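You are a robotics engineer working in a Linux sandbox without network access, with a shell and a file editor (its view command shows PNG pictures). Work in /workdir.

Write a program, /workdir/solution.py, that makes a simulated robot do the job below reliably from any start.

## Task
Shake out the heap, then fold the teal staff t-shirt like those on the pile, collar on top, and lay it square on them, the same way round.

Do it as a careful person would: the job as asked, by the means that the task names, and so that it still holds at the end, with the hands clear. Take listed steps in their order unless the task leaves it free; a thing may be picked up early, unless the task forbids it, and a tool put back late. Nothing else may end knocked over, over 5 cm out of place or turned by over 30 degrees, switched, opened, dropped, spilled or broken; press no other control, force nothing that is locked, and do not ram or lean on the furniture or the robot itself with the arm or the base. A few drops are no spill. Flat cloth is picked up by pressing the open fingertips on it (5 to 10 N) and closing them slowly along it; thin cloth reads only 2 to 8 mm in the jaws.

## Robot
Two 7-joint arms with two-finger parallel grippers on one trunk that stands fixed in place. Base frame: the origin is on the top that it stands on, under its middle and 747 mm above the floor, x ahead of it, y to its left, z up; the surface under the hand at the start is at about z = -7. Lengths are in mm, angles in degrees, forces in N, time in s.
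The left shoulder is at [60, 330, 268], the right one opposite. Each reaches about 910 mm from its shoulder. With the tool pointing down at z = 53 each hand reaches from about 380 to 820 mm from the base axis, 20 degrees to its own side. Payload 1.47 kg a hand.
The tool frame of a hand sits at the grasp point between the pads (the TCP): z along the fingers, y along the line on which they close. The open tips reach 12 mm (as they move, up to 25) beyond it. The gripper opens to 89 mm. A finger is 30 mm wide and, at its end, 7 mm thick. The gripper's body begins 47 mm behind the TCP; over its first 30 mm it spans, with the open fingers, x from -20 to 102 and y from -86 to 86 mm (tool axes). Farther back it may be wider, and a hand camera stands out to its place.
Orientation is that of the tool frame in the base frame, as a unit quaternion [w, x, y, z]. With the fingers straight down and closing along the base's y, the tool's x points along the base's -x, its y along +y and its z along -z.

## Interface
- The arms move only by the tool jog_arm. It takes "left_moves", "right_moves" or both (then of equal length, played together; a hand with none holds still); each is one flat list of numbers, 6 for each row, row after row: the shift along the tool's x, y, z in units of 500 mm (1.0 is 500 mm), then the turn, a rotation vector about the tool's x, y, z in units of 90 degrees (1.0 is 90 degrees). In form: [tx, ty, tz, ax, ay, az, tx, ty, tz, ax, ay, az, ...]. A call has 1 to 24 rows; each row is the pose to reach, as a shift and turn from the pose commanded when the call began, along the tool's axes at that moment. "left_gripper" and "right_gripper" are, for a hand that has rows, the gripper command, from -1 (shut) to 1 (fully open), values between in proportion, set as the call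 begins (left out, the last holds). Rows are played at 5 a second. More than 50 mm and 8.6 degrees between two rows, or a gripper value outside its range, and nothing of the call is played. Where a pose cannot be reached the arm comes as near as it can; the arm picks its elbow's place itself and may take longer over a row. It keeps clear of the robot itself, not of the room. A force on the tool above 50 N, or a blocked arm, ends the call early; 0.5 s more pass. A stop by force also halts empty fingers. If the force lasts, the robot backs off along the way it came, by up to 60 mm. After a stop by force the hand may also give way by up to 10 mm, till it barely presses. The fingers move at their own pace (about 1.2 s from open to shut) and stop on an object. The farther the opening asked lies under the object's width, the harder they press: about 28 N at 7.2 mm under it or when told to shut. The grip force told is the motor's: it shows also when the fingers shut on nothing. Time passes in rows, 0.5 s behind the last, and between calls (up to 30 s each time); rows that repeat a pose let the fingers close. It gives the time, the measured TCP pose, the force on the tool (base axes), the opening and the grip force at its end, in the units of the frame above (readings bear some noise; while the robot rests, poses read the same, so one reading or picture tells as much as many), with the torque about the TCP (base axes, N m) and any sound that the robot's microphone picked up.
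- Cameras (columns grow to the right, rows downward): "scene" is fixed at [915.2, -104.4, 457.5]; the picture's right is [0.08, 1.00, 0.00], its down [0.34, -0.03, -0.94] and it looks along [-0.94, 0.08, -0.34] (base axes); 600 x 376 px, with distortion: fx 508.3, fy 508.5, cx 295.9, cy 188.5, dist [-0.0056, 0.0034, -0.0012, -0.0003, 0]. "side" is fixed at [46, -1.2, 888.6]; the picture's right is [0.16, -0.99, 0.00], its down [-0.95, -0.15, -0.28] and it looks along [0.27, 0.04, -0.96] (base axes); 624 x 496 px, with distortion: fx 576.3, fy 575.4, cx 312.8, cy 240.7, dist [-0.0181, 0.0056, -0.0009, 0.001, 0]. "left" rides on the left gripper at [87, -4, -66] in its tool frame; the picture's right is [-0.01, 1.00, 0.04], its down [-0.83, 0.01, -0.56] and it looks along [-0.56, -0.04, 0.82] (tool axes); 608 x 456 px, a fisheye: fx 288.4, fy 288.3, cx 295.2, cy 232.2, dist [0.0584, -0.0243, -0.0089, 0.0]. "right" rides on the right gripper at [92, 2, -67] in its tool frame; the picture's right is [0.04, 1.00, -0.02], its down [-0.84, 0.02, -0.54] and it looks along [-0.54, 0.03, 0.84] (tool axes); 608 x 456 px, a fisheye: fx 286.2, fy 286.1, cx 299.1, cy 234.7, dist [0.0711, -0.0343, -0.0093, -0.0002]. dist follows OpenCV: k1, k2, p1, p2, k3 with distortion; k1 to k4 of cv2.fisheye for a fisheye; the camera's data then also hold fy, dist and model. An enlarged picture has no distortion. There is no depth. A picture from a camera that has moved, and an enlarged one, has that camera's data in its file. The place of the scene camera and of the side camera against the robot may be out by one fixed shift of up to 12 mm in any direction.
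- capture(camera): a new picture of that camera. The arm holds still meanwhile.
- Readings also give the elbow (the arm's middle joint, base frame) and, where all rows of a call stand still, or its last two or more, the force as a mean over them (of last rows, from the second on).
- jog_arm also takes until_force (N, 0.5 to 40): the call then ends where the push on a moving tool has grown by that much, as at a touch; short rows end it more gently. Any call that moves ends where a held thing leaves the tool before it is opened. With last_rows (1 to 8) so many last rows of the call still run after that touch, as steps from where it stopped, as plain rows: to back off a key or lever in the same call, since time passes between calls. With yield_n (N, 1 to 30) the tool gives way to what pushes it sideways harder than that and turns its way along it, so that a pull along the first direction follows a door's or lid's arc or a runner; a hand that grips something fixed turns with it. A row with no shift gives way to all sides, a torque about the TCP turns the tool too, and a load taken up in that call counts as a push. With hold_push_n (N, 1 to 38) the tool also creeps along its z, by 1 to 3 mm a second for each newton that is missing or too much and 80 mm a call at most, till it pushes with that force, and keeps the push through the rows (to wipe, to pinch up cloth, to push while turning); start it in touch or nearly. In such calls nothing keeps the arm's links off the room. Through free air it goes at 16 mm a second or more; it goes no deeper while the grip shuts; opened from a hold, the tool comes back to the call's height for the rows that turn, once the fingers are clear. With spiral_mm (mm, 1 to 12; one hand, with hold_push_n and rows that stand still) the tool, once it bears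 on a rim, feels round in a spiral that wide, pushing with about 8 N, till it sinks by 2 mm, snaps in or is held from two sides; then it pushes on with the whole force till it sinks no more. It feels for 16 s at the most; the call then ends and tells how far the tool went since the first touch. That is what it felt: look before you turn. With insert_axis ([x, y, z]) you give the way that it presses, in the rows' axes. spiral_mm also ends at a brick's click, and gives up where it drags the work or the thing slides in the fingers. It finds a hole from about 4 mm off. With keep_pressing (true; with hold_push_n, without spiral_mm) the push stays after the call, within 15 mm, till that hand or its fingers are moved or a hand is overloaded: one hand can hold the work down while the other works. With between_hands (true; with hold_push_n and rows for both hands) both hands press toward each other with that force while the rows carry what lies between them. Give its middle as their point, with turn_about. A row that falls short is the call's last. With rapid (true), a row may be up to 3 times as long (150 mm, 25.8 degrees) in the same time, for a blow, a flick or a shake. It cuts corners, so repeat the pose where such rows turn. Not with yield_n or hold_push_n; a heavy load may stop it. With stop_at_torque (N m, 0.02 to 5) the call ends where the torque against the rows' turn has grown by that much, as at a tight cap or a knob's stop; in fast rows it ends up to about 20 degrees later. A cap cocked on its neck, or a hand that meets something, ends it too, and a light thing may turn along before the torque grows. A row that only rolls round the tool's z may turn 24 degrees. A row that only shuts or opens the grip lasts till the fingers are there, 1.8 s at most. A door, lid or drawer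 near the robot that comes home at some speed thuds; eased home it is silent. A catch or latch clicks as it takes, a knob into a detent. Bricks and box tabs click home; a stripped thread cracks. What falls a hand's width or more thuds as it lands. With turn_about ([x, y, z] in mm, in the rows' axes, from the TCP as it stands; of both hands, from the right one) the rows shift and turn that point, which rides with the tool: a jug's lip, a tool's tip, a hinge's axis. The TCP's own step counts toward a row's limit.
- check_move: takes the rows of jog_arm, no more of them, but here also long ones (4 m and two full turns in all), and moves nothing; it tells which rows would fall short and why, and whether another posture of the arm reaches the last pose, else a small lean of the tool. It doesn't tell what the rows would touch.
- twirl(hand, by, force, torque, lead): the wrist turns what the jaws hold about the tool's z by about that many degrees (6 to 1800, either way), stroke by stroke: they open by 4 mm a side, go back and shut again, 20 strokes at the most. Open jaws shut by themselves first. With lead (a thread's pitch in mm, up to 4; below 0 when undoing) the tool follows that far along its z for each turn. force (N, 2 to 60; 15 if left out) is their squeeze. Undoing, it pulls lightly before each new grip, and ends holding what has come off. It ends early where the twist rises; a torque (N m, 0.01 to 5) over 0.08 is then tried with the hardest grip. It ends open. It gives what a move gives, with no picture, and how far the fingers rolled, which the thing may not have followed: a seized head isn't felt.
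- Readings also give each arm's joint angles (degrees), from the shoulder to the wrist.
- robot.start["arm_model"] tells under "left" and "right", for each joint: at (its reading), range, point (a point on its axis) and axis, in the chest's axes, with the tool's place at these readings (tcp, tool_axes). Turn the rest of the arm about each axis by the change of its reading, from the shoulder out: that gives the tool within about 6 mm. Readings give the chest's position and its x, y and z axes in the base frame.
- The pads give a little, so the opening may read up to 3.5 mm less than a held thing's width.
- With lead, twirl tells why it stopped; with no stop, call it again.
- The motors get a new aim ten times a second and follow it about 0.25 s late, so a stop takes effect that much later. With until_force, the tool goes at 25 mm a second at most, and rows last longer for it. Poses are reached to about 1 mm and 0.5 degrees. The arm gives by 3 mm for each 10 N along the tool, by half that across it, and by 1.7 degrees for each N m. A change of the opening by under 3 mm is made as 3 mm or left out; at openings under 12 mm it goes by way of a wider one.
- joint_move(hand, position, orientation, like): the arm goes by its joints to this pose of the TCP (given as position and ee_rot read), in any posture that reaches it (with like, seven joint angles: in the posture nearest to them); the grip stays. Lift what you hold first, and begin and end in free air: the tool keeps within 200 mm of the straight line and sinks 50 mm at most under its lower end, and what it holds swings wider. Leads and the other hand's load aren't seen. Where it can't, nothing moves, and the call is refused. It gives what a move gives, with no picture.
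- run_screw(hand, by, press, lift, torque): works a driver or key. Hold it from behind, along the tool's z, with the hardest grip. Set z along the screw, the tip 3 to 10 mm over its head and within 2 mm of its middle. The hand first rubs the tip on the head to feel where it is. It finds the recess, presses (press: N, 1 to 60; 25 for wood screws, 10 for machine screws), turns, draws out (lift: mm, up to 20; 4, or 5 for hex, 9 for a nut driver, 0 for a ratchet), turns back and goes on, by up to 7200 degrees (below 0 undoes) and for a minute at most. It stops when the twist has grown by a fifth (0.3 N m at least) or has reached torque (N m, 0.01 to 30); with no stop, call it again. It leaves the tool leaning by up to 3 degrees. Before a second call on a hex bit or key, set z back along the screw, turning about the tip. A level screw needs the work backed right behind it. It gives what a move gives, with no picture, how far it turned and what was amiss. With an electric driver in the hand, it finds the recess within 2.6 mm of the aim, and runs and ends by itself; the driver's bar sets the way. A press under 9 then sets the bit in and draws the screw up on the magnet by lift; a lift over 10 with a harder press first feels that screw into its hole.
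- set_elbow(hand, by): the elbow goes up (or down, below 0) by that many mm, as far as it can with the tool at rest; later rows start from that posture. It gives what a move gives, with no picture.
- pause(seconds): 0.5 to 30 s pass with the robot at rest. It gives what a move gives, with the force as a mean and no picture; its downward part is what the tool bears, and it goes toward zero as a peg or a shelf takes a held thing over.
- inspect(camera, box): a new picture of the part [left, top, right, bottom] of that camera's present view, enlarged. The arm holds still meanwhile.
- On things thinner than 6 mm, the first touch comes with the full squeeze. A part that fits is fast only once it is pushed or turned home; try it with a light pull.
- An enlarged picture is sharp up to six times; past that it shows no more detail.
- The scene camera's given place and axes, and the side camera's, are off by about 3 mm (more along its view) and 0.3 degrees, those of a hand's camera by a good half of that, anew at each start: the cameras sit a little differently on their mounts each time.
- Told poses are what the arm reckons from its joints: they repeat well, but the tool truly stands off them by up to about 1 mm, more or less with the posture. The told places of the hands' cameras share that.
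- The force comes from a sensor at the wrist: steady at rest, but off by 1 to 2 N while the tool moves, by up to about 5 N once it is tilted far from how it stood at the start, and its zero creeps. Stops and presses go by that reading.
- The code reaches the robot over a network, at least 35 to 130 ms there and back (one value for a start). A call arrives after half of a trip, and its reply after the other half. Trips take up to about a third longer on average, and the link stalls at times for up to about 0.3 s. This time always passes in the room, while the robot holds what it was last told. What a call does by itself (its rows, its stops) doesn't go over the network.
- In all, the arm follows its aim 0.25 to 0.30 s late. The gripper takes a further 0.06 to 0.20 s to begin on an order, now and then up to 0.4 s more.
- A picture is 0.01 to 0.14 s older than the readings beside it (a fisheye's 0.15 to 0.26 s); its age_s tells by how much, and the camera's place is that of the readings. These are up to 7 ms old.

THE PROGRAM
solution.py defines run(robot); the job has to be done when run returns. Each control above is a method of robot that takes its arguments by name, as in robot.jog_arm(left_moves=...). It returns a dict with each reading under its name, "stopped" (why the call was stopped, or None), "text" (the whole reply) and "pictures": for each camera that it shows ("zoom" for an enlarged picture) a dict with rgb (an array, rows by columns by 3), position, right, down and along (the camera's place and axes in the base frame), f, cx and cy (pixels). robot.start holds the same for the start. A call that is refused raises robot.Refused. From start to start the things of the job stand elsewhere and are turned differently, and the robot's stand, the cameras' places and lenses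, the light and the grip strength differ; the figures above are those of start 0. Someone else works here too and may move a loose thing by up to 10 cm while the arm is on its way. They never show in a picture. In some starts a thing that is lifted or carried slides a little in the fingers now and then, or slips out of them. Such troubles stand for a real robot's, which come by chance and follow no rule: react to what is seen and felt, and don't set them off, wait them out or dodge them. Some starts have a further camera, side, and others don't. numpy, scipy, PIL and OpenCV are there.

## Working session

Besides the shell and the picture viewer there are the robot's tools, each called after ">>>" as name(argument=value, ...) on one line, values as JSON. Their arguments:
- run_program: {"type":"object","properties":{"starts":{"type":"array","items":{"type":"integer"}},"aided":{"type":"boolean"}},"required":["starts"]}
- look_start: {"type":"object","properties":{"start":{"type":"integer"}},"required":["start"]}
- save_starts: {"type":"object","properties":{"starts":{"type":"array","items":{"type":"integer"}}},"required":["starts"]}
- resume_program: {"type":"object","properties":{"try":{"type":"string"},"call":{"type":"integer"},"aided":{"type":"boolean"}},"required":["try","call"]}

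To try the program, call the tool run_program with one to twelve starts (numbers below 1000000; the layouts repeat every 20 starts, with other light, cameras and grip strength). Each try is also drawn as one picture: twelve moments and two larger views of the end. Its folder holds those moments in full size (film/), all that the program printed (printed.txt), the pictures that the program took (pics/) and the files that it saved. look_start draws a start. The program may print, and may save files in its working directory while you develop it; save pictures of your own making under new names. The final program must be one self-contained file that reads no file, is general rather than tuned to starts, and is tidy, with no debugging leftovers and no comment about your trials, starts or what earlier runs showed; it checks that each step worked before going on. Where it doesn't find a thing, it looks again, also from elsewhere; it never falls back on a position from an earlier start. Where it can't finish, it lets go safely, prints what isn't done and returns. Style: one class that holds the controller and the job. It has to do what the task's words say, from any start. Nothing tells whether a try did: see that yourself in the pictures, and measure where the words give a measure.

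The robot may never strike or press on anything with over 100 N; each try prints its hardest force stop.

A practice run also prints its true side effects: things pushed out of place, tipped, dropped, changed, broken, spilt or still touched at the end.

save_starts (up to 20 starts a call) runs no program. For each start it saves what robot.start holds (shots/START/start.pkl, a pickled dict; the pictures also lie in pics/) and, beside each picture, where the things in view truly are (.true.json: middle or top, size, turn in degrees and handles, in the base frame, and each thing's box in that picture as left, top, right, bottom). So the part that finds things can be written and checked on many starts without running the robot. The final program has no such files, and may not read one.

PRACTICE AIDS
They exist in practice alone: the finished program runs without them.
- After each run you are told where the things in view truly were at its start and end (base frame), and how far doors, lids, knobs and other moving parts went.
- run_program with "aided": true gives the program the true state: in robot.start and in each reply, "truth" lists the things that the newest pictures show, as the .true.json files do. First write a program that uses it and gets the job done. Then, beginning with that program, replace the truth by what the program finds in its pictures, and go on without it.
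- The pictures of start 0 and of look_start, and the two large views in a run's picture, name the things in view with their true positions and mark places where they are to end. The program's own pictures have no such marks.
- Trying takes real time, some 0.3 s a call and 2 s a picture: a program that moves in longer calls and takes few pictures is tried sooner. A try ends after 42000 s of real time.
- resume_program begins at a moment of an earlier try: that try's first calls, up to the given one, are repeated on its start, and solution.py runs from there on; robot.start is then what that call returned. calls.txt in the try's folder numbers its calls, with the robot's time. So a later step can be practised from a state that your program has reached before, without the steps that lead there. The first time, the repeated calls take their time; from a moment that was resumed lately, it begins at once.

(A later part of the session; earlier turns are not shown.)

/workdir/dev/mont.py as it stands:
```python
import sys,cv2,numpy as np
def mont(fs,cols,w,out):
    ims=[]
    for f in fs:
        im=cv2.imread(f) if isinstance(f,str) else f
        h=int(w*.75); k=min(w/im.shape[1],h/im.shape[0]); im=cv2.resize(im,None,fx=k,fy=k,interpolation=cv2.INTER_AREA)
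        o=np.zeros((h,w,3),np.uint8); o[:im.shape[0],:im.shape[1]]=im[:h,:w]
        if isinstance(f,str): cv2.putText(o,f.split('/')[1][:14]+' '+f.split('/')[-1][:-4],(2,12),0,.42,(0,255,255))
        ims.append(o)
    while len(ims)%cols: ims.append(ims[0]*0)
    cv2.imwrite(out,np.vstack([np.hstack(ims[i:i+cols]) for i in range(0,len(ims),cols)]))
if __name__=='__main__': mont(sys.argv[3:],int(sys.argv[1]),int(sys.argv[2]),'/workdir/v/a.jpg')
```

```bash
cd /workdir && cat dev/job1.py
```

```text
    # ------------------------------------------------------------------ survey

    def lookout(self, hand):
        """The pose from which the left hand overlooks the free bench, and the right the pile."""
        if self.pile is None:
            y = 270.0 * OUTWARD[hand]
        elif hand == "left":
            y = (self.side + self.inner) / 2
        else:
            y = self.pile["middle"][1]
        return np.array([450.0, y, 490.0]), self.aim(0, 6)

    def find_pile(self, picture, height):
        """The oblong of the folded shirts, if its top is at this height."""
        for mask in self.blobs(cv2.morphologyEx(self.teal(self.plan_view(picture, height)),
                                                cv2.MORPH_OPEN, self.disc(8)), 40000):
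            pile = self.rectangle(mask)
            if pile["fill"] > 0.83:
                return dict(pile, height=height)
        raise Trouble("the pile doesn't show")

    def corners(self, oblong, margin=0.0):
        axes = np.array([self.direction(oblong["angle"]), self.direction(oblong["angle"] + 90)])
        half = np.array([oblong["length"], oblong["width"]]) / 2 + margin
        return oblong["middle"] + np.array([[1, 1], [-1, 1], [-1, -1], [1, -1]]) * half @ axes

    def survey(self):
        """Find the bench's edges and height, and the pile."""
        for hand in HANDS:
            self.swing_to(hand, self.lookout(hand)[0] + [30, 0, 0], self.aim(0, 14))
        picture = self.capture("left")
        angle, front, side = self.bench_edges(picture)
        self.set_frame(Rotation.from_euler("z", angle, degrees=True).as_matrix(), 0.0)
        self.front, self.side = front, side
        spot = [front - 70, min(side - 150, 330)]
        self.move({"left": (spot + [55], self.aim(0))}, grip={"left": 20})
        if not self.move({"left": (spot + [10.5], None)}, step=3, until_force=3):
            raise Trouble("the bench top wasn't felt")
        self.set_frame(self.bench, self.measured("left")[0][2] - TIP)
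        _, self.front, self.side = self.bench_edges(picture)
        self.pile = self.find_pile(self.capture("right"), 45.0)
        self.inner = self.corners(self.pile, 20)[:, 1].max()
        self.move({hand: self.lookout(hand) for hand in HANDS}, grip={"left": OPEN})

    def find_shirt(self, picture, height=5.0):
        """The patch that the shirt covers on the bench."""
        mask = self.teal(self.plan_view(picture, height))
        eye = self.to_bench(picture["position"])
        foot = self.corners(self.pile, 14)
        top = eye[:2] + (foot - eye[:2]) * (eye[2] - height) / (eye[2] - self.pile["height"])
        cells = ((np.vstack([foot, top]) - MAP_ORIGIN) / CELL)[:, ::-1].round().astype(np.int32)
        cv2.fillConvexPoly(mask, cv2.convexHull(cells), 0)
        found = self.blobs(mask, 3000)
        if not found:
            raise Trouble("the shirt doesn't show")
        return found[0]

    # ---------------------------------------------------------------- handling

    def pinch(self, spots, width=56.0, above=130.0, thick=False):
        """Press the open fingertips on the cloth at (place, heading) and shut them."""
        self.move({hand: [self.easy(hand, np.r_[place, TIP + above], heading),
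                          (np.r_[place, TIP + 45], self.aim(heading)),
                          (np.r_[place, TIP + (22 if thick else 4)], self.aim(heading))]
                   for hand, (place, heading) in spots.items()}, step=80, grip=dict.fromkeys(spots, width))
        self.say('over')
        if thick:
            self.play({hand: [self.pose[hand]] * 6 for hand in spots}, hold_push_n=6)
            self.say('pressed')
        self.play({hand: [self.pose[hand]] * 2 for hand in spots}, dict.fromkeys(spots, 0), hold_push_n=6)
        self.say('pinched')
        return all(self.holds(hand) for hand in spots)

    def heading_for(self, hand, place, along):
        """The camera's side for a grip whose ridge runs along this bearing."""
        reach = self.bearing(place - self.shoulder(hand)[:2]) - 30 * OUTWARD[hand]
        return reach + self.wrap(along - reach, 180)

    def hang(self, hand):
        """Lift the shirt by one hand, shake it, and lay its lower end out toward the other."""
        other, out = OTHER[hand], OUTWARD[hand]
        if hand == "left":
            spot = np.array([420.0, self.inner + 110])
            watch = np.array([470.0, spot[1] - 330, 260]), self.aim(-90, 55, 90)
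        else:
            spot = np.array([400.0, min(self.inner + 270, 190)])
            watch = np.array([560.0, min(spot[1] + 250, self.side - 150), 200]), self.aim(55, 28, -125)
        reach = self.bearing(spot - self.shoulder(hand)[:2])
        span = np.linalg.norm(spot - self.shoulder(hand)[:2]) - WRIST
        top = np.r_[spot, min(920, 340 + np.sqrt(635 ** 2 - span ** 2))]
        turn = self.aim(reach, 90, reach)
        rise = np.r_[(self.pose[hand][0][:2] + spot) / 2, 380]
        self.move({hand: [self.easy(hand, rise), (top, turn)],
                   other: [(np.r_[watch[0][:2], 420], self.aim(0)), watch]}, step=70)
        wrist = top - turn[:, 2] * WRIST - turn[:, 0] * 76
        flicks = [self.aim(reach, 90 - drop, reach) for drop in [24, 48, 24, 0] * 2 + [24, 0] * 2]
        self.play({hand: [(wrist + t[:, 2] * WRIST + t[:, 0] * 76, t) for t in flicks]}, rapid=True)
        self.say('shaken')
        length = self.hanging_length(hand)
        while length is None:
            if self.pose[hand][0][2] < 350:
                raise Trouble("no cloth hangs from the hand")
            self.move({hand: self.easy(hand, self.pose[hand][0] - [0, 0, 140])}, step=80)
            length = self.hanging_length(hand)
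        self.say(f'length {length}')
        laid = 230
        first = np.r_[spot, min(self.pose[hand][0][2], length + 30)]
        last = np.r_[spot + [20, out * 320], max(length - laid, 120)]
        view = np.r_[450, min(spot[1] - out * 90, self.side - 110), 380], self.aim(0, 6)
        self.move({hand: [self.easy(hand, first), self.easy(hand, last)], other: [(None, None), view]})
        self.say('trailed')

    def hanging_length(self, hand):
        picture = self.capture(OTHER[hand])
        top = self.pose[hand][0]
        across = self.direction(self.bearing(top - self.to_bench(picture["position"])) + 90)
        heights, offsets = np.meshgrid(np.arange(0, top[2], CELL), np.arange(-200, 200, CELL), indexing="ij")
        mask = self.teal(self.sample(picture, np.dstack([top[:2] + offsets[..., None] * across, heights])))
        box = [np.r_[c, z] for c in self.corners(self.pile, 15) for z in (0, self.pile["height"] + 5)]
        eye = self.to_bench(picture["position"])
        normal = np.r_[across[1], -across[0], 0]
        hits = [eye + (c - eye) * ((top - eye) @ normal) / ((c - eye) @ normal) for c in box if (c - eye) @ normal > 20]
        if len(hits) > 2:
            cells = np.array([[((h[:2] - top[:2]) @ across + 200) / CELL, h[2] / CELL] for h in hits])
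            cv2.fillConvexPoly(mask, cv2.convexHull(cells.round().astype(np.int32)), 0)
        found = self.blobs(mask, 1200)
        if not found:
            return None
        return top[2] - np.nonzero(found[0])[0].min() * CELL

    def tip_spot(self, mask, tip, inset=24.0):
        """A place just inside a tip of the outline, and the bearing into the cloth."""
        cells = np.argwhere(mask) * CELL + MAP_ORIGIN
        inward = self.unit(cells[np.linalg.norm(cells - tip, axis=1) < 60].mean(axis=0) - tip)
        return tip + inward * inset, self.bearing(inward)

    def take_heap(self):
        mask = self.find_shirt(self.capture("left"), 25)
        points = self.outline(mask)
        cover = self.at(cv2.blur(mask.astype(np.float32), (45, 45)), points)
        radius = np.linalg.norm(points - self.shoulder("left")[:2], axis=1)
        usable = (radius > 250) & (radius < 660) & (points[:, 0] > 170) & (points[:, 1] > self.inner + 15)
        place, inward = self.tip_spot(mask, points[np.argmin(np.where(usable, cover, 9))])
        return self.pinch({"left": (place, self.heading_for("left", place, inward))}, above=170)

    def take_trail(self, hand):
        mask = self.find_shirt(self.capture(hand), 10)
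        points = self.outline(mask)
        place, inward = self.tip_spot(mask, points[np.argmax(points[:, 1] * OUTWARD[hand])])
        return self.pinch({hand: (place, self.heading_for(hand, place, inward))})

    def pair(self, x, y, z, span):
        """Poses of both hands that hold the shirt between them, across the bench."""
        return {hand: self.easy(hand, [x, y + out * span / 2, z], -90 * out) for hand, out in OUTWARD.items()}

    def carry(self, *stops, **options):
        return self.move({hand: [stop[hand] for stop in stops] for hand in HANDS}, **options)

    def span(self):
        return np.linalg.norm(self.pose["left"][0] - self.pose["right"][0])

    def let_go(self, views):
        """Open these hands and take them up to their poses."""
        self.play({hand: [self.pose[hand]] * 2 for hand in views}, dict.fromkeys(views, 45))
        self.move({hand: [self.shifted(hand, [0, 0, 70]), view] for hand, view in views.items()},
                  step=80, grip=dict.fromkeys(views, OPEN))
        self.untwist(views)

    def shifted(self, hand, shift):
        """The hand's pose moved by so much, with the lean that the new place needs."""
        place, turn = self.pose[hand]
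        now, then = self.tilt(hand, [place, place + shift])
        return place + shift, then @ now.T @ turn

    # --------------------------------------------------------------- spreading

    def shake_out(self, z, most):
        """Lift the shirt in both hands, pull it just taut and shake it; tell the hands' distance."""
        x, y = 520, min((self.side + self.inner) / 2, self.side - 50 - most / 2)
        thin = all(self.reading[hand + "_opening"] < 6 for hand in HANDS)
        least = min(max(self.span() - 15, 420 if thin else 300), most - 20)
        low = {hand: self.shifted(hand, [0, 0, max(0, 120 - self.pose[hand][0][2])]) for hand in HANDS}
        self.carry(low, self.pair(460, y, 400, min(least, 420)), self.pair(x, y, z, least), step=70)
        self.carry(self.pair(x, y, z, most), step=5, until_force=2.5)
        span = self.span() - 8
        self.say(f'stretched {span:.0f}')
        self.untwist()
        self.play({hand: [(place + np.array([50, 0, -100]) * dip, turn) for dip in [1, 0] * 3 + [0]]
                   for hand, (place, turn) in self.pair(x, y, z, span).items()}, rapid=True)
        return span

    def lay_out(self, y, span, depth):
        """Lay the hanging shirt down toward the robot, with its lower end near the far edge."""
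        x, near = self.front - 105, 235
        y = min(y, self.side - 30 - span / 2)
        slack = min(span - 20, 2 * (self.side - 70 - y))
        knee = max(depth - (x - near) * 1.1, 130)
        self.carry(self.pair(x + 35, y, depth + 35, span), self.pair(near, y, knee, slack),
                   self.pair(near + 15, y, 110, slack - 20))

    def find_hem(self, mask):
        """The left and the right corner of the hem, if it lies straight along the far side."""
        points = self.outline(mask)
        back, ahead = (self.unit(np.roll(points, shift, 0) - points) for shift in (9, -9))
        sharp = np.degrees(np.arctan2(ahead[:, 0] * back[:, 1] - ahead[:, 1] * back[:, 0],
                                      (ahead * back).sum(axis=1))) % 360
        corners = np.nonzero((sharp < 125) & (sharp == ndimage.minimum_filter1d(sharp, 15, mode="wrap")))[0]

        def stretch(first, count):
            part = np.roll(points, -first, 0)[:count + 1]
            along = self.unit(part[-1] - part[0])
            return along, np.abs((part - part[0]) @ [-along[1], along[0]]).max()

        for right, left in zip(corners, np.roll(corners, -1)):
            along, wobble = stretch(right, (left - right) % len(points))
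            flanks = [stretch(right - 22, 22), stretch(left, 22)]
            if (400 < np.linalg.norm(points[left] - points[right]) < 530 and along[1] > 0.75 and wobble < 32
                    and all(abs(side @ along) < 0.5 and bend < 10 for side, bend in flanks)):
                return points[left], points[right]
        return None

    def take_far_tip(self, hand, mask):
        points = self.outline(mask)
        points = points[(np.linalg.norm(points - self.shoulder(hand)[:2], axis=1) < 725) & (points[:, 0] < self.front)]
        place, inward = self.tip_spot(mask, points[np.argmax(points[:, 0])])
        return self.pinch({hand: (place, self.heading_for(hand, place, inward))})

    def take_hem(self, corners):
        along = self.unit(corners[0] - corners[1])
        inward = np.array([-along[1], along[0]])
        return self.pinch({hand: (corner - along * OUTWARD[hand] * 22 + inward * 20, self.bearing(-along * OUTWARD[hand]))
                           for hand, corner in zip(HANDS, corners)})
```

```bash
cd /workdir && cat dev/hooks.py dev/e6.py dev/b.sh dev/mock.py dev/pv.py dev/raw.py dev/off.py dev/sm.py; head -c 600 dev/starts.py
```

```text
import time, pickle, traceback
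LOG = open('log.txt', 'w', buffering=1)
def log(*a): LOG.write(' '.join(map(str, a)) + '\n')
np.set_printoptions(precision=0, suppress=True, linewidth=200)
class Counted:
    def __init__(s, r): s.r = r; s.n = 0; s.start = r.start; s.Refused = r.Refused; s.truth = r.start.get('truth')
    def __getattr__(s, k):
        f = getattr(s.r, k)
        def g(**kw):
            s.n += 1; rep = f(**kw)
            if rep.get('truth'): s.truth = rep['truth']
            if rep.get('stopped') and 'asked' not in rep['stopped']: log('  STOP', rep['stopped'])
            return rep
        return g
class Dev(ShirtFolder):
    def __init__(s, robot):
        s.t0 = time.time(); s.np = 0; super().__init__(Counted(robot))
    def say(s, m=''):
        l = s.reading
        log(f'[#{s.robot.n} {time.time()-s.t0:.0f}s t={l["time"]:.0f}]', m, *[f"{h[0].upper()}{s.measured(h)[0].round().astype(int).tolist()} F{s.force(h).round(1).tolist()} o{l[h+'_opening']}".replace(', ', ',') for h in HANDS])
    def capture(s, c):
        p = super().capture(c); s.keep(p, c); return p
    def state(s): return {k: v for k, v in s.__dict__.items() if k not in ('robot', 'reading', 't0', 'np')}
    def keep(s, p, c):
        q = dict(p); q['rgb'] = cv2.imencode('.jpg', p['rgb'], [cv2.IMWRITE_JPEG_QUALITY, 97, cv2.IMWRITE_JPEG_SAMPLING_FACTOR, cv2.IMWRITE_JPEG_SAMPLING_FACTOR_444])[1]
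        pickle.dump(dict(pic=q, state=s.state(), K=s.kp(False)), open(f'p{s.robot.n:03d}_{c}.pkl', 'wb'))
    def kp(s, show=True):
        t = s.robot.truth
        for T in (t['things'] if isinstance(t, dict) else t or []):
            if 'staff' in T['name']:
                K = s.to_bench(T['own_corners'] + [T['neck']])
                if show: log('   HHSSN', str(K.round().astype(int).tolist()).replace(', ', ','), T['lies_open'], round(T['top_z'] - s.level[2]))
                return K
    def tip_spot(s, mask, tip):
        if s.mock and s.pose['left'][0][2] > 500: return np.array([420, s.inner + 200]), 90
        if s.mock and s.pose['right'][0][2] > 500: return np.array([400, min(190, s.inner + 270)]), -90
        if s.mock and s.holds('left'): return np.array([480, 200]), 170
        return super().tip_spot(mask, tip)
    def hanging_length(s, h): return 750. if s.mock else super().hanging_length(h)
    def looks(s): return {h: s.lookout(h) for h in HANDS}
    def see(s, m):
        s.capture('right'); p = s.capture('left'); K = s.kp(); s.say(m); return s.find_shirt(p), K
    def unfold(s):
        s.take_heap(); s.hang('left'); s.take_trail('right'); s.kp()
        s.grip({'left': OPEN}); s.hang('right'); s.take_trail('left'); s.kp()
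        hand = 'right'; mid = (s.side + s.inner) / 2
        for i in range(4):
            span = s.shake_out(620 if i == 0 else 700, 690)
            depth = 400 if span > 675 or i == 0 else 520 if span > 585 else 660
            s.lay_out(min(mid, 200) if depth == 400 and hand == 'right' else mid, span, depth)
            s.let_go({hand: s.lookout(hand) if hand == 'left' else s.easy(hand, [440, 50, 450], 0)})
            mask = s.find_shirt(s.capture(hand)); s.kp(); hem = s.find_hem(mask); s.say(f'LAID {i} {hem}')
            if s.mock and i == 1: hem = np.array([[540, mid + 232], [540, mid - 232]])
            if hem is not None: break
            if i == 3: raise Trouble('no hem')
            s.take_far_tip(hand, mask); hand = OTHER[hand]
        s.let_go(s.looks())
        s.take_hem(hem); span = s.shake_out(720, 500)
        s.lay_out(mid, span, 660); s.let_go(s.looks())
    def edge(s, mask, p, u):
        d = np.arange(0, 400.); return p + u * d[np.argmax(s.at(mask, p + d[:, None] * u) < .5)]
    def two(s, c, z, span, ang, lean=0):
        v = s.direction(ang + 90); o = {}
        for h in HANDS:
            p = np.r_[c + v * OUTWARD[h] * span / 2, z]; hd = ang - 90 * OUTWARD[h]
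            o[h] = (p, s.aim(hd, lean, ang)) if lean else s.easy(h, p, hd)
        return o
    def fold_o(s, a):
        mask, K = s.see('COLLAR'); f = s.front; y = (s.side + s.inner) / 2; X = np.array([1., 0]); Y = np.array([0, 1.])
        N = np.array([f - 60, y]) if s.mock else K[4, :2]
        P = [N - X * 30 + Y * a * o if s.mock else s.edge(mask, N - X * 110 + Y * a * o, X) for o in (1, -1)]
        s.pinch({h: (np.minimum(p - X * 18, [f - 26, 999]), -90 * OUTWARD[h]) for h, p in zip(HANDS, P)}, width=46)
        span = s.shake_out(710, 2 * a + 50); s.capture('scene'); s.capture('left'); K = s.kp()
        d = 620 if s.mock else 710 - K[:2, 2].mean()
        s.carry(s.pair(f - 70, y, d + 35, span), s.pair(f - 350, y, 340, span))
        s.capture('scene'); s.capture('right'); s.capture('left'); K = s.kp(); s.say('HALF')
        H = np.array([[f - 50, y + 230], [f - 50, y - 230]]) if s.mock else np.array(sorted(K[:2, :2], key=lambda p: -p[1]))
        ang = s.bearing(H[0] - H[1]) - 90; u, v = s.direction(ang), s.direction(ang + 90)
        c = H.mean(0) + u * (12 - 18 - (a - 137) * .33)
        s.carry(s.two(c - u * 250, 300, span, ang), s.two(c - u * 110, 210, span, ang), s.two(c - u * 5, 75, span, ang, 25), s.two(c, 35, span, ang, 25), step=40)
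        s.let_go(s.looks()); s.capture('scene'); mask, K = s.see('HALVED')
        W = s.pile['width']; e = c - u * 140 - v * (W / 2 + 6)
        A, B = (e + u * 160, e - u * 160) if s.mock else (s.edge(mask, e, u), s.edge(mask, e, -u))
        A = A - u * 34; B = B + u * 24; span = np.linalg.norm(A - B); log('line', A, B, span)
        s.move({h: [(np.r_[p, z], t) for z in (170, 80, 46)] for h, p, t in (('left', A, s.aim(ang - 172, 8, ang + 180)), ('right', B, s.aim(ang + 8, 8, ang)))}, step=80, grip=dict.fromkeys(HANDS, 50))
        s.play({h: [s.pose[h]] * 6 for h in HANDS}, hold_push_n=6); s.say('pressed')
        s.play({h: [s.pose[h]] * 2 for h in HANDS}, dict.fromkeys(HANDS, 0), hold_push_n=7); s.say('pinched')
        def rot(c, z, an):
            o = {}
            for h in HANDS:
                p = np.r_[c + s.direction(an + 90) * OUTWARD[h] * span / 2, z]; r = s.bearing(p - s.shoulder(h))
                o[h] = s.easy(h, p, r + np.clip(an - 90 * OUTWARD[h] + 25 - r, -155, 155))
            return o
        m = (A + B) / 2
        s.carry(rot(m + v * 10, 120, ang - 90), rot(m + v * 40, 330, ang - 60), rot(np.array([450, min(y, 150)]), 600, 0)); s.untwist()
        s.capture('scene'); s.capture('left'); s.kp(); s.say('LIFTED')
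        pa = s.pile['angle']; u, v = s.direction(pa), s.direction(pa + 90); top = s.pile['height']
        m = s.pile['middle'] + u * (s.pile['length'] / 2 - 28 - span / 2)
        def at(off, z, lean):
            o = rot(m + v * off, top + z, pa + 90)
            for h in HANDS:
                p = o[h][0]; r = s.bearing(p - s.shoulder(h)); hd = r + np.clip(pa + 90 - 90 * OUTWARD[h] + (25 if z > 200 else 10) - r, -155, 155)
                need = np.degrees(np.arccos(min(1, -o[h][1][2, 2])))
                if h == 'left': o[h] = p, s.aim(hd, max(need, np.interp(np.linalg.norm((p - s.shoulder(h))[:2]), [420, 580], [0, 62]) if z > 200 else np.interp(np.linalg.norm((p - s.shoulder(h))[:2]), [400, 560], [8, 35])), r)
                elif lean: o[h] = p, s.aim(hd, lean, pa - 90)
            return o
        far = -W / 2 + 25
        while np.linalg.norm(at(far, 275, 0)['left'][0] - s.shoulder('left')) > 870: far += 5
        s.carry(rot(np.array([430, s.inner + 120]), 500, 40)); s.untwist(); s.carry(at(170, 395, 0)); s.untwist(); s.say('over pile'); log(s.joints('left'), s.joints('right'))
        s.carry(at(-W / 2 + 115, 375, 0), at(far, 265, 0), step=30); s.capture('scene'); s.capture('right'); s.kp(); s.say('FLAP')
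        s.carry(at(far + 25, 235, 0), at(W / 2 - 95, 130, 20), at(W / 2 - 8, 42, 35), step=30); s.capture('scene'); s.say('DOWN'); log(s.joints('left'), s.joints('right'))
        s.grip(dict.fromkeys(HANDS, 30))
        s.move({h: (s.pose[h][0] - s.pose[h][1][:, 2] * 60, None) for h in HANDS})
        s.let_go(s.looks()); s.capture('scene'); s.capture('right'); s.capture('left'); s.kp(); s.say('END')
    def fold_r(s, a):
        mask, K = s.see('COLLAR'); f = s.front; y = (s.side + s.inner) / 2; X = np.array([1., 0]); Y = np.array([0, 1.])
        N = np.array([f - 60, y]) if s.mock else K[4, :2]; y = N[1]; b = 215
        P = [N - X * 30 + Y * b * o if s.mock else s.edge(mask, N - X * 110 + Y * b * o, X) for o in (1, -1)]
        P = [np.minimum(p - X * 45, [f - 26, 999]) for p in P]
        s.pinch({h: (p, 0) for h, p in zip(HANDS, P)}, width=50, thick=True)
        def st(off, z, lean): return {h: (np.r_[p[0], y + OUTWARD[h] * off, z], s.aim(0, lean, -90 * OUTWARD[h])) for h, p in zip(HANDS, P)}
        s.carry(st(185, 90, 10), st(130, 115, 22), st(70, 90, 30), st(52, 55, 30), step=30)
        s.grip(dict.fromkeys(HANDS, 35)); s.carry(st(90, 150, 30))
        s.let_go(s.looks()); s.capture('scene'); mask, K = s.see('PREFOLDED')
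        if not s.mock: N = K[4, :2]
        s.move({h: [(np.r_[N[0] - 40, N[1] + OUTWARD[h] * a, z], s.aim(90 * OUTWARD[h], 8, -90 * OUTWARD[h])) for z in (160, 80, 46)] for h in HANDS}, step=80, grip=dict.fromkeys(HANDS, 56))
        s.play({h: [s.pose[h]] * 6 for h in HANDS}, hold_push_n=6)
        s.play({h: [s.pose[h]] * 2 for h in HANDS}, dict.fromkeys(HANDS, 0), hold_push_n=6); s.say('pinched')
        y = s.inner + 190
        def pr(x, yy, z): return {h: s.easy(h, [x, yy + OUTWARD[h] * a, z], 90 * OUTWARD[h]) for h in HANDS}
        s.carry(pr(N[0] - 60, N[1], 150), pr(450, y, 450), pr(420, y, 700)); s.untwist()
        s.capture('scene'); s.capture('left'); s.capture('right'); K = s.kp(); s.say('HANGING')
        d = 620 if s.mock else 700 - K[:2, 2].min()
        s.carry(pr(335, y, d + 25), pr(335, y, d + 20), pr(610, y, 335), step=35); s.capture('scene'); s.capture('left'); s.capture('right'); K = s.kp(); s.say('HALF')
        x = 300 if s.mock else K[:2, 0].mean()
        s.carry(pr(580, y, 290), pr(x + 130, y, 200), pr(x + 25, y, 55), step=40)
        s.let_go(s.looks()); s.capture('scene'); s.see('END')
    def job(s):
        s.mock = type(s.robot.r).__name__ == 'Mock'
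        s.survey(); log(s.front, s.side, round(s.inner), s.level, {k: np.round(v, 1).tolist() for k, v in s.pile.items()})
        k = s.robot.r.n if s.mock else int(np.argmin(np.linalg.norm(np.array(STARTS) - s.robot.start['left_position'], axis=1)))
        fn, a = VAR.get(k, ('o', 205)); log('variant', k, fn, a)
        s.unfold(); getattr(s, 'fold_' + fn)(a)
VAR = {7: ('o', 205), 8: ('r', 90), 12: ('o', 160), 19: ('r', 90), 1: ('o', 205), 2: ('o', 160), 3: ('r', 90), 4: ('o', 205), 5: ('r', 105), 6: ('o', 160), 13: ('o', 205), 14: ('r', 105)}
def run(robot):
    s = Dev(robot)
    try: s.job()
    except Exception as e: log([(f.name, f.lineno) for f in traceback.extract_tb(e.__traceback__)]); s.say(repr(e))
cd /workdir; cat dev/core.py dev/job1.py dev/hooks.py dev/$1.py dev/starts.py > solution.py
"""kinematic dry run with a flat synthetic picture: python dev/mock.py [starts]"""
import sys,os,pickle,json,glob,runpy,numpy as np,cv2
sys.path.insert(0,'/workdir/dev')
import kin
from scipy.spatial.transform import Rotation as Rot
TAB={0:(2.4,610,384),1:(-4,612,560),2:(3,600,600),3:(-5,608,465),4:(-2,602,570),5:(0,600,595),6:(-3,590,565),7:(-2.4,606,586),8:(4,562,605),9:(1.6,602,392),10:(-3,600,535),11:(-2,600,600),12:(3,595,590),13:(-2,580,625),14:(-4,615,560),15:(2,595,595),16:(0,595,590),17:(-3,595,585),18:(0,590,575),19:(0,610,455)}
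class Refused(Exception): pass
class Mock:
    Refused=Refused; mock=True
    def __init__(s,n):
        s.n=n; s.start=pickle.load(open(f'/workdir/shots/{n}/start.pkl','rb')); s.t=0
        s.q={h:np.array(s.start[h+'_joint angles']) for h in('left','right')}; s.o={'left':89,'right':89}
        s.c={h:kin.fk(h,s.q[h])[:2] for h in s.q}; s.c={h:(p,Rot.from_matrix(R).as_matrix()) for h,(p,R) in s.c.items()}
        th=[t for f in glob.glob(f'/workdir/shots/{n}/pics/*.true.json') for t in json.load(open(f))['things']]
        s.sh=[t for t in th if 'staff' in t['name']][0]; s.pile=max([t for t in th if 'folded' in t['name']],key=lambda t:t['top_z']); s.z=s.pile['top_z']-47
        s.start['truth']=[s.sh]; s.gap=(999,0); s.j3=0; s.k=0
    def rep(s,st=None):
        r=dict(time=s.t,stopped=st,text='',truth=[s.sh])
        for h in s.q:
            p,R=s.c[h]; x,y,z,w=Rot.from_matrix(R).as_quat()
            r.update({h+'_position':list(p),h+'_ee_rot':[w,x,y,z],h+'_joint angles':list(s.q[h]),h+'_wrist_force':[0,0,0],h+'_opening':s.o[h]})
        return r
    def balls(s,h):
        p,R,P,_=kin.fk(h,s.q[h])
        c=np.vstack([np.linspace(P[0]-[0,0,230],P[0],4),np.linspace(P[0],P[2],4),np.linspace(P[3],P[4],5),p+np.array([[0,0,-247],[0,0,-180],[0,0,-110],[95,0,-80],[0,55,-65],[0,-55,-65],[0,0,0]])@R.T])
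        return c,np.array([60]*4+[75]*4+[65]*5+[50,45,60,35,30,30,20])
    def check(s):
        (a,ra),(b,rb)=s.balls('left'),s.balls('right')
        D=np.linalg.norm(a[:,None]-b,axis=2)-ra[:,None]-rb; g=D.min(); ij=tuple(map(int,np.unravel_index(D.argmin(),D.shape)))
        for c,r in((a,ra),(b,rb)):
            g=min(g,(np.linalg.norm(c[-8:,None]-c[:6],axis=2)-r[-8:,None]-r[:6]).min(),(np.hypot(c[:,0],c[:,1])-r-20).min())
        s.gap=min(s.gap,(round(g),s.k,ij if g==D.min() else ())); s.j3=max(s.j3,*[abs(q[2]) for q in s.q.values()])
    def jog_arm(s,**k):
        s.k+=1; st=None; rows={h:np.reshape(k[h+'_moves'],(-1,6)) for h in s.q if h+'_moves' in k}; c0=dict(s.c); m=3 if k.get('rapid') else 1
        n={len(v) for v in rows.values()}; assert len(n)==1 and max(n)<=24
        for h in rows:
            if h+'_gripper' in k: assert abs(k[h+'_gripper'])<=1; s.o[h]=max(3,round((k[h+'_gripper']+1)*44.5))
        for i in range(max(n)):
            for h,v in rows.items():
                p=c0[h][0]+c0[h][1]@v[i,:3]*500; R=c0[h][1]@Rot.from_rotvec(v[i,3:]*np.pi/2).as_matrix()
                assert np.linalg.norm(p-s.c[h][0])<=50*m and Rot.from_matrix(R@s.c[h][1].T).magnitude()<=np.radians(8.6*m),'row too long'
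                if 'until_force' in k and p[2]<s.z+24: p[2]=s.z+24; st='asked'
                s.c[h]=(p,R); s.q[h],e=kin.ik(h,p,R,s.q[h],30)
            s.check(); s.t+=.2
            if st: break
        s.t+=.6
        if os.environ.get('Q'): print(s.k,s.gap,*[(s.c[h][0].round().astype(int).tolist(),s.q[h].round().astype(int).tolist()) for h in s.q])
        return s.rep(st)
    def joint_move(s,hand,position,orientation,like):
        s.k+=1; w,x,y,z=orientation; s.c[hand]=(np.array(position),Rot.from_quat([x,y,z,w]).as_matrix()); s.q[hand],e=kin.ik(hand,*s.c[hand],like); assert e<2,('joint_move',position); s.t+=2.5; return s.rep()
    def pause(s,seconds): s.k+=1; s.t+=seconds+.5; return s.rep()
    def inspect(s,camera,box): r=s.capture(camera); r['pictures']['zoom']=r['pictures'][camera]; return r
    def capture(s,camera):
        s.k+=1; p=dict(s.start['pictures'][camera])
        if camera in s.c:
            t,R=s.c[camera]; p.update(position=t+R@[88,0,-66],right=R@[0,1,0],down=R@[-.83,0,-.558],along=R@[-.558,0,.83],dist=np.zeros(4))
            v,u=np.indices((456,608)); u=(u-p['cx'])/p['f']; v=(v-p['cy'])/p['fy']; a=np.hypot(u,v)+1e-9
            d=(u*np.sin(a)/a)[...,None]*p['right']+(v*np.sin(a)/a)[...,None]*p['down']+np.cos(a)[...,None]*p['along']
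            def hit(z): return (p['position']+d*((z-p['position'][2])/np.minimum(d[...,2:],-1e-3)))[...,:2]
            im=np.zeros((456,608,3),np.uint8)+np.uint8([90,80,70]); P=hit(s.z); an,f,l=TAB[s.n]; c,si=np.cos(np.radians(an)),np.sin(np.radians(an))
            im[(P@[c,si]<f)&(P@[-si,c]<l)]=170; im[np.linalg.norm(P-s.sh['centre'][:2],axis=2)<110]=(10,100,90)
            cs=cv2.minAreaRect(np.float32(s.pile['corners'])[:,:2].copy()); an=np.radians((cs[2]+45)%90-45); P=hit(s.z+45)-s.pile['centre'][:2]
            im[(abs(P@[np.cos(an),np.sin(an)])<175)&(abs(P@[-np.sin(an),np.cos(an)])<140)]=(10,100,90); p['rgb']=im
        r=s.rep(); r['pictures']={camera:p}; return r
if __name__=='__main__':
    os.makedirs('/tmp/mock',exist_ok=True); os.chdir('/tmp/mock')
    for n in map(int,sys.argv[1:] or range(20)):
        m=Mock(n); runpy.run_path('/workdir/solution.py')['run'](m); print(n,'t',round(m.t),'gap',m.gap,'j3',round(m.j3),'|',open('log.txt').read().strip().split('\n')[-1][:130])
"""plan views of saved pictures: python dev/pv.py cols scale files"""
from off import *
ims=[]
for f in sys.argv[3:]:
    S,p,K=pk(f); ims.append(crop(S,bright(S.plan_view(p,float(os.environ.get('H',5)))),K,f.replace('runs/','')[:-4]))
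sheet(ims,int(sys.argv[1]),float(sys.argv[2]))
"""raw saved pictures: python dev/raw.py cols width files"""
from off import *
from mont import mont
ims=[]
for f in sys.argv[3:]:
    S,p,K=pk(f); im=bright(p['rgb'])[...,::-1].copy(); cv2.putText(im,f.replace('runs/','')[:-4],(2,14),0,.55,(0,255,255)); ims.append(im)
mont(ims,int(sys.argv[1]),int(sys.argv[2]),'/workdir/v/a.jpg')
"""offline use of the class: S=get(); S,p,K=pk(path)"""
import sys,os,pickle,runpy,glob,numpy as np,cv2,json
sys.path.insert(0,'/workdir/dev')
os.makedirs('/tmp/mock',exist_ok=True); _d=os.getcwd(); os.chdir('/tmp/mock'); G={}; exec(compile(open('/workdir/solution.py').read(),'/workdir/solution.py','exec'),G); os.chdir(_d)
np.set_printoptions(precision=1,suppress=True,linewidth=200)
class R: 
    Refused=Exception
    start=pickle.load(open('/workdir/shots/0/start.pkl','rb'))
def get(): return G['ShirtFolder'](R)
def load(path):
    p={k:np.array(v) if isinstance(v,list) else v for k,v in json.load(open(path[:-4]+'.json')).items()}; p['rgb']=cv2.imread(path)[...,::-1].copy(); return p
def pk(path):
    d=pickle.load(open(path,'rb')); S=get(); S.__dict__.update(d['state']); p=d['pic']; p['rgb']=cv2.imdecode(p['rgb'],1); return S,p,d['K']
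def cell(P): return tuple(int(round(v)) for v in ((np.array(P)[:2]-G['MAP_ORIGIN'])/G['CELL'])[::-1])
def bright(im,g=.7): return (255*(im/255.)**g).astype(np.uint8)
def crop(S,im,K=None,title='',y0=None,w=880):
    y1=S.side+40 if y0 is None else y0+w; c1=min(800,cell([0,y1])[0]); o=im[50:345,c1-w//2:c1][::-1,::-1].copy()
    if K is not None:
        for k,n in zip(K,'HhSsN'):
            c=cell(k); cv2.circle(o,(c1-1-c[0],344-c[1]),1,(255,0,0),-1); cv2.putText(o,n,(c1-c[0]+2,344-c[1]),0,.35,(255,255,0))
    cv2.putText(o,title,(2,11),0,.4,(255,255,255)); return o
def sheet(ims,cols,k=1):
    ims=list(ims)
    while len(ims)%cols: ims.append(ims[0]*0)
    o=np.vstack([np.hstack(ims[i:i+cols]) for i in range(0,len(ims),cols)])[...,::-1]
    cv2.imwrite('/workdir/v/a.jpg',cv2.resize(o,None,fx=k,fy=k,interpolation=cv2.INTER_AREA if k<1 else cv2.INTER_CUBIC))
"""short logs: python dev/sm.py run [starts]"""
import sys,glob,re
for f in sorted(glob.glob(f'/workdir/runs/{sys.argv[1]}_start*/log.txt'),key=lambda f:int(f.split('start')[1].split('/')[0])):
    n=f.split('start')[1].split('/')[0]
    if sys.argv[2:] and n not in sys.argv[2:]: continue
    L=open(f).read().strip().split('\n'); o=[]
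    for l in L[:-1]:
        m=re.match(r'\[#(\d+) \d+s t=(\d+)\] (.*?) L\[.*?o([\d.]+) R.*o([\d.]+)$',l)
        if m and not m[3].startswith(('over','high','shaken','trailed','pressed')):
            w=re.sub(r'array|\s+(?=[-\d])(?<=[\[,] )','',m[3])[:40]; o.append(f'p({m[4]},{m[5]})'.replace('88.8','-') if w=='pinched' else f'#{m[1]} {w}')
    print(n,'|',' '.join(o),'|',L[-1][:190])
STARTS = [[452.7, 95.9, 273.3], [389.0, 391.3, 284.5], [335.8, 386.3, 366.5], [329.0, 421.1, 378.0], [359.5, 370.6, 344.4], [385.7, 451.2, 332.6], [340.4, 382.7, 374.0], [393.2, 367.8, 298.8], [353.7, 371.0, 359.6], [387.7, 56.4, 326.3], [325.4, 329.4, 369.8], [408.9, 502.9, 378.3], [358.2, 381.0, 330.2], [391.1, 519.7, 371.8], [370.7, 387.9, 349.6], [286.3, 437.0, 282.7], [399.1, 501.3, 304.2], [423.7, 386.4, 321.5], [384.9, 512.3, 289.9], [367.2, 137.8, 363.9]]
```

```bash
cd /workdir && ls runs/011_start3 runs/011_start3/film && cat runs/011_start3/log.txt | cut -c1-220 && cat runs/011_start3/printed.txt | head; cat shots/0/pics/*scene*.true.json | head -c 3500
```

```text
runs/011_start3:
calls.txt
film
film.png
log.txt
p003_left.pkl
p006_right.pkl
p008_left.pkl
p013_right.pkl
p016_right.pkl
p022_left.pkl
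p024_left.pkl
p034_right.pkl
p044_left.pkl
p054_right.pkl
p067_right.pkl
p068_left.pkl
p077_scene.pkl
p078_right.pkl
p079_left.pkl
p084_scene.pkl
p085_left.pkl
p086_right.pkl
p088_scene.pkl
p089_left.pkl
p090_right.pkl
p094_scene.pkl
p095_right.pkl
p096_left.pkl
pics
printed.txt
solution.py

runs/011_start3/film:
00_0s.png
01_19s.png
02_35s.png
03_55s.png
04_76s.png
05_96s.png
06_108s.png
07_133s.png
08_161s.png
09_188s.png
10_200s.png
11_213s.png
614.0 474.0 -110 [ 0.  0. -6.] {'middle': [373.8, -277.9], 'angle': 5.0, 'length': 336.1, 'width': 263.2, 'fill': 0.9, 'height': 45.0}
variant 3 r 90
[#9 45s t=19] over L[386,118,32] F[-0.1,0.8,9.5] o57.2 R[450,-278,490] F[0.0,0.0,-0.1] o88.7
[#10 165s t=21] pinched L[386,119,38] F[0.6,2.1,7.7] o13.7 R[450,-278,490] F[-0.0,0.1,0.0] o88.7
[#12 430s t=28] shaken L[422,-2,914] F[-0.9,-0.8,-1.3] o11.5 R[471,-331,260] F[0.1,0.1,0.2] o88.7
[#13 433s t=28] length 447.23614610268044 L[422,-2,914] F[-0.9,-0.8,-1.3] o11.5 R[471,-331,260] F[0.1,0.1,0.2] o88.7
[#15 649s t=36] trailed L[441,319,217] F[0.1,-0.1,-0.9] o11.2 R[451,-90,380] F[0.0,-0.2,0.0] o88.7
[#17 738s t=39] over L[441,319,217] F[0.2,-0.1,-0.9] o11.2 R[361,105,28] F[-0.2,0.2,1.6] o56.0
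[#18 841s t=41] pinched L[440,319,217] F[0.1,-0.2,-1.0] o11.2 R[361,106,28] F[-0.9,-0.9,7.2] o7.6
   HHSSN [[365,238,19],[459,137,0],[355,95,-1],[404,150,0],[370,134,15]] 0.12 217
[#21 1135s t=50] shaken L[560,324,200] F[-0.1,0.2,-1.0] o88.7 R[404,161,880] F[1.3,0.9,-2.0] o6.5
[#22 1138s t=50] length 714.0999999999999 L[560,324,200] F[-0.1,0.2,-1.0] o88.7 R[404,161,880] F[1.3,0.9,-2.0] o6.5
[#23 1270s t=55] trailed L[451,250,380] F[0.3,-0.3,0.2] o88.7 R[418,-162,490] F[0.4,-0.1,-0.8] o6.5
[#25 1337s t=57] over L[429,156,28] F[0.2,0.2,0.5] o56.0 R[418,-162,490] F[0.1,-0.2,-0.9] o6.5
[#26 1398s t=60] pinched L[430,156,27] F[-1.0,0.2,6.1] o8.8 R[418,-162,490] F[0.0,-0.1,-1.0] o6.5
   HHSSN [[429,167,4],[430,-104,0],[404,-170,457],[441,-114,82],[438,-165,456]] 0.13 487
[#28 1601s t=67] stretched 682 L[519,424,620] F[-0.1,-1.9,-0.1] o8.5 R[519,-266,619] F[-0.0,1.5,-0.7] o5.9
   HHSSN [[243,403,87],[433,233,1],[213,-228,54],[450,50,0],[229,-188,83]] 0.32 115
[#34 1934s t=81] LAID 0 None L[250,394,110] F[0.1,0.2,-0.3] o7.9 R[441,50,450] F[-0.3,0.1,0.1] o88.7
[#35 1992s t=83] over L[250,394,110] F[0.1,0.3,-0.3] o7.9 R[433,68,28] F[-0.1,0.1,0.0] o56.0
[#36 2081s t=86] pinched L[250,394,110] F[-0.2,0.2,-0.3] o7.9 R[434,70,25] F[0.3,-0.2,5.9] o4.0
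[#38 2273s t=93] stretched 465 L[520,315,698] F[0.0,-3.1,-0.4] o7.9 R[519,-158,697] F[-0.1,2.5,-0.7] o3.6
   HHSSN [[246,407,44],[274,385,7],[538,107,0],[247,-22,78],[257,-92,0]] 0.36 100
[#44 2583s t=108] LAID 1 None L[450,180,488] F[-0.1,-0.3,-0.1] o88.7 R[251,-36,109] F[-0.1,-0.0,0.1] o3.6
[#45 2635s t=110] over L[523,126,28] F[0.0,-0.5,0.3] o56.0 R[251,-36,109] F[-0.0,0.1,0.0] o3.6
[#46 2699s t=113] pinched L[525,125,26] F[-0.2,0.8,6.1] o4.0 R[251,-36,109] F[-0.0,0.1,0.2] o3.6
[#48 2865s t=123] stretched 607 L[520,387,698] F[-0.0,-2.6,0.1] o4.0 R[520,-228,701] F[-0.1,2.2,-0.7] o3.6
   HHSSN [[528,-90,0],[552,358,4],[243,383,86],[221,-134,35],[250,136,5]] 0.55 107
[#54 3143s t=136] LAID 2 (array([544., 357.]), array([528., -93.])) L[252,398,110] F[0.2,0.1,-0.7] o3.6 R[439,50,452] F[-0.1,-0.3,0.3] o88.7
[#58 3231s t=146] over L[524,336,28] F[-0.1,-0.3,-0.1] o56.3 R[509,-70,28] F[-0.1,-0.2,0.2] o55.6
[#59 3326s t=149] pinched L[525,336,26] F[-1.1,-0.2,5.7] o4.0 R[510,-69,26] F[-1.6,0.2,7.1] o5.2
[#61 3473s t=154] stretched 440 L[519,398,718] F[-0.5,-3.3,0.0] o4.0 R[520,-51,716] F[-0.1,2.6,-0.7] o5.2
   HHSSN [[263,-41,47],[268,387,6],[419,438,1],[412,-51,1],[568,168,0]] 0.48 65
[#68 3671s t=167] COLLAR L[450,178,488] F[-0.1,-0.2,-0.1] o88.7 R[449,-277,491] F[0.0,0.0,0.1] o88.7
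[#69 3693s t=170] over L[418,383,47] F[-0.1,-0.0,-0.1] o50.0 R[414,-46,47] F[0.0,-0.1,0.2] o50.0
[#70 3726s t=172] pressed L[418,383,31] F[-0.1,-0.4,0.0] o50.0 R[414,-46,33] F[0.0,0.0,0.6] o50.0
[#71 3844s t=178] pinched L[420,383,29] F[0.6,-0.6,5.5] o5.6 R[414,-45,27] F[0.4,0.0,5.2] o3.2
   HHSSN [[302,-13,48],[330,316,10],[416,242,8],[407,117,17],[561,170,0]] 0.3 62
[#79 3957s t=188] PREFOLDED L[450,182,489] F[0.3,-0.8,0.2] o88.7 R[448,-277,489] F[0.2,-0.2,0.0] o88.7
[#82 4039s t=196] pinched L[523,255,29] F[-1.0,-0.6,6.8] o6.8 R[523,84,31] F[0.2,-0.6,5.6] o4.3
   HHSSN [[407,95,49],[419,80,55],[437,163,513],[383,-5,461],[459,81,678]] 0.07 701
[#86 4115s t=200] HANGING L[418,171,696] F[-0.0,-0.9,-0.4] o4.9 R[417,-10,695] F[-0.0,0.3,-0.7] o4.0
   HHSSN [[270,40,11],[285,150,12],[596,189,127],[547,-24,100],[628,80,309]] 0.23 337
[#90 4188s t=205] HALF L[610,169,334] F[-0.2,-0.5,-0.5] o4.9 R[611,-10,335] F[0.1,0.8,-0.1] o4.0
   HHSSN [[264,37,14],[277,163,6],[462,200,24],[488,-29,0],[313,88,19]] 0.22 62
[#96 4289s t=213] END L[449,181,490] F[-0.3,-0.4,0.3] o88.7 R[449,-277,490] F[0.1,0.0,0.2] o88.7
{"time_s": 0.0, "things": [{"name": "teal staff t-shirt", "centre": [278.0, -43.0, 32.0], "corners": [[360.0, 60.0, 12.0], [144.0, 6.0, 1.0], [231.0, -161.0, 4.0], [393.0, -73.0, 2.0]], "top_z": 113.0, "own_corners": [[282.0, 49.0, -5.0], [319.0, -49.0, -5.0], [163.0, 23.0, 7.0], [355.0, 30.0, -6.0]], "lies_open": 0.13, "neck": [271.0, -162.0, -2.0], "box": [223, 246, 387, 381]}, {"name": "folded teal t-shirt", "centre": [374.0, -372.0, 29.0], "corners": [[247.0, -223.0, 32.0], [213.0, -481.0, 37.0], [526.0, -523.0, 30.0], [582.0, -280.0, 28.0]], "top_z": 40.0, "box": [-10, 299, 191, 381]}, {"name": "folded teal t-shirt", "centre": [379.0, -379.0, 11.0], "corners": [[259.0, -225.0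, 14.0], [214.0, -480.0, 19.0], [523.0, -536.0, 11.0], [589.0, -298.0, 10.0]], "top_z": 20.0, "box": [158, 331, 188, 381]}, {"name": "shirt board", "centre": [378.0, -377.0, -3.0], "size": [300.0, 390.0, 8.0], "yaw": 76.0, "tilt": 0, "foot_top_z": [-7.0, 1.0], "box": [38, 299, 212, 381]}]}
```

View /workdir/start0/pics/000_scene.png

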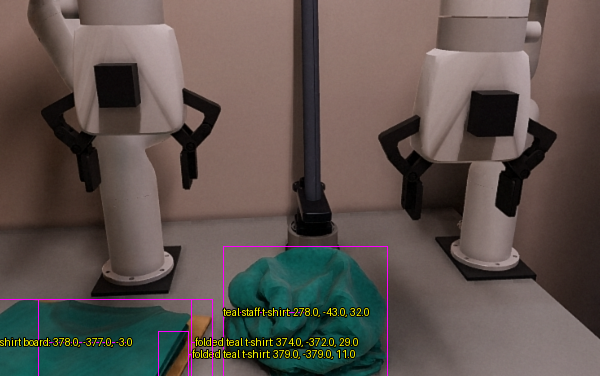

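```bash
cd /workdir && python dev/raw.py 3 520 runs/011_start3/p006_right.pkl runs/011_start3/p068_left.pkl runs/011_start3/p079_left.pkl runs/011_start3/p084_scene.pkl runs/011_start3/p094_scene.pkl runs/011_start3/p096_left.pkl
```

```text
(no output)
```

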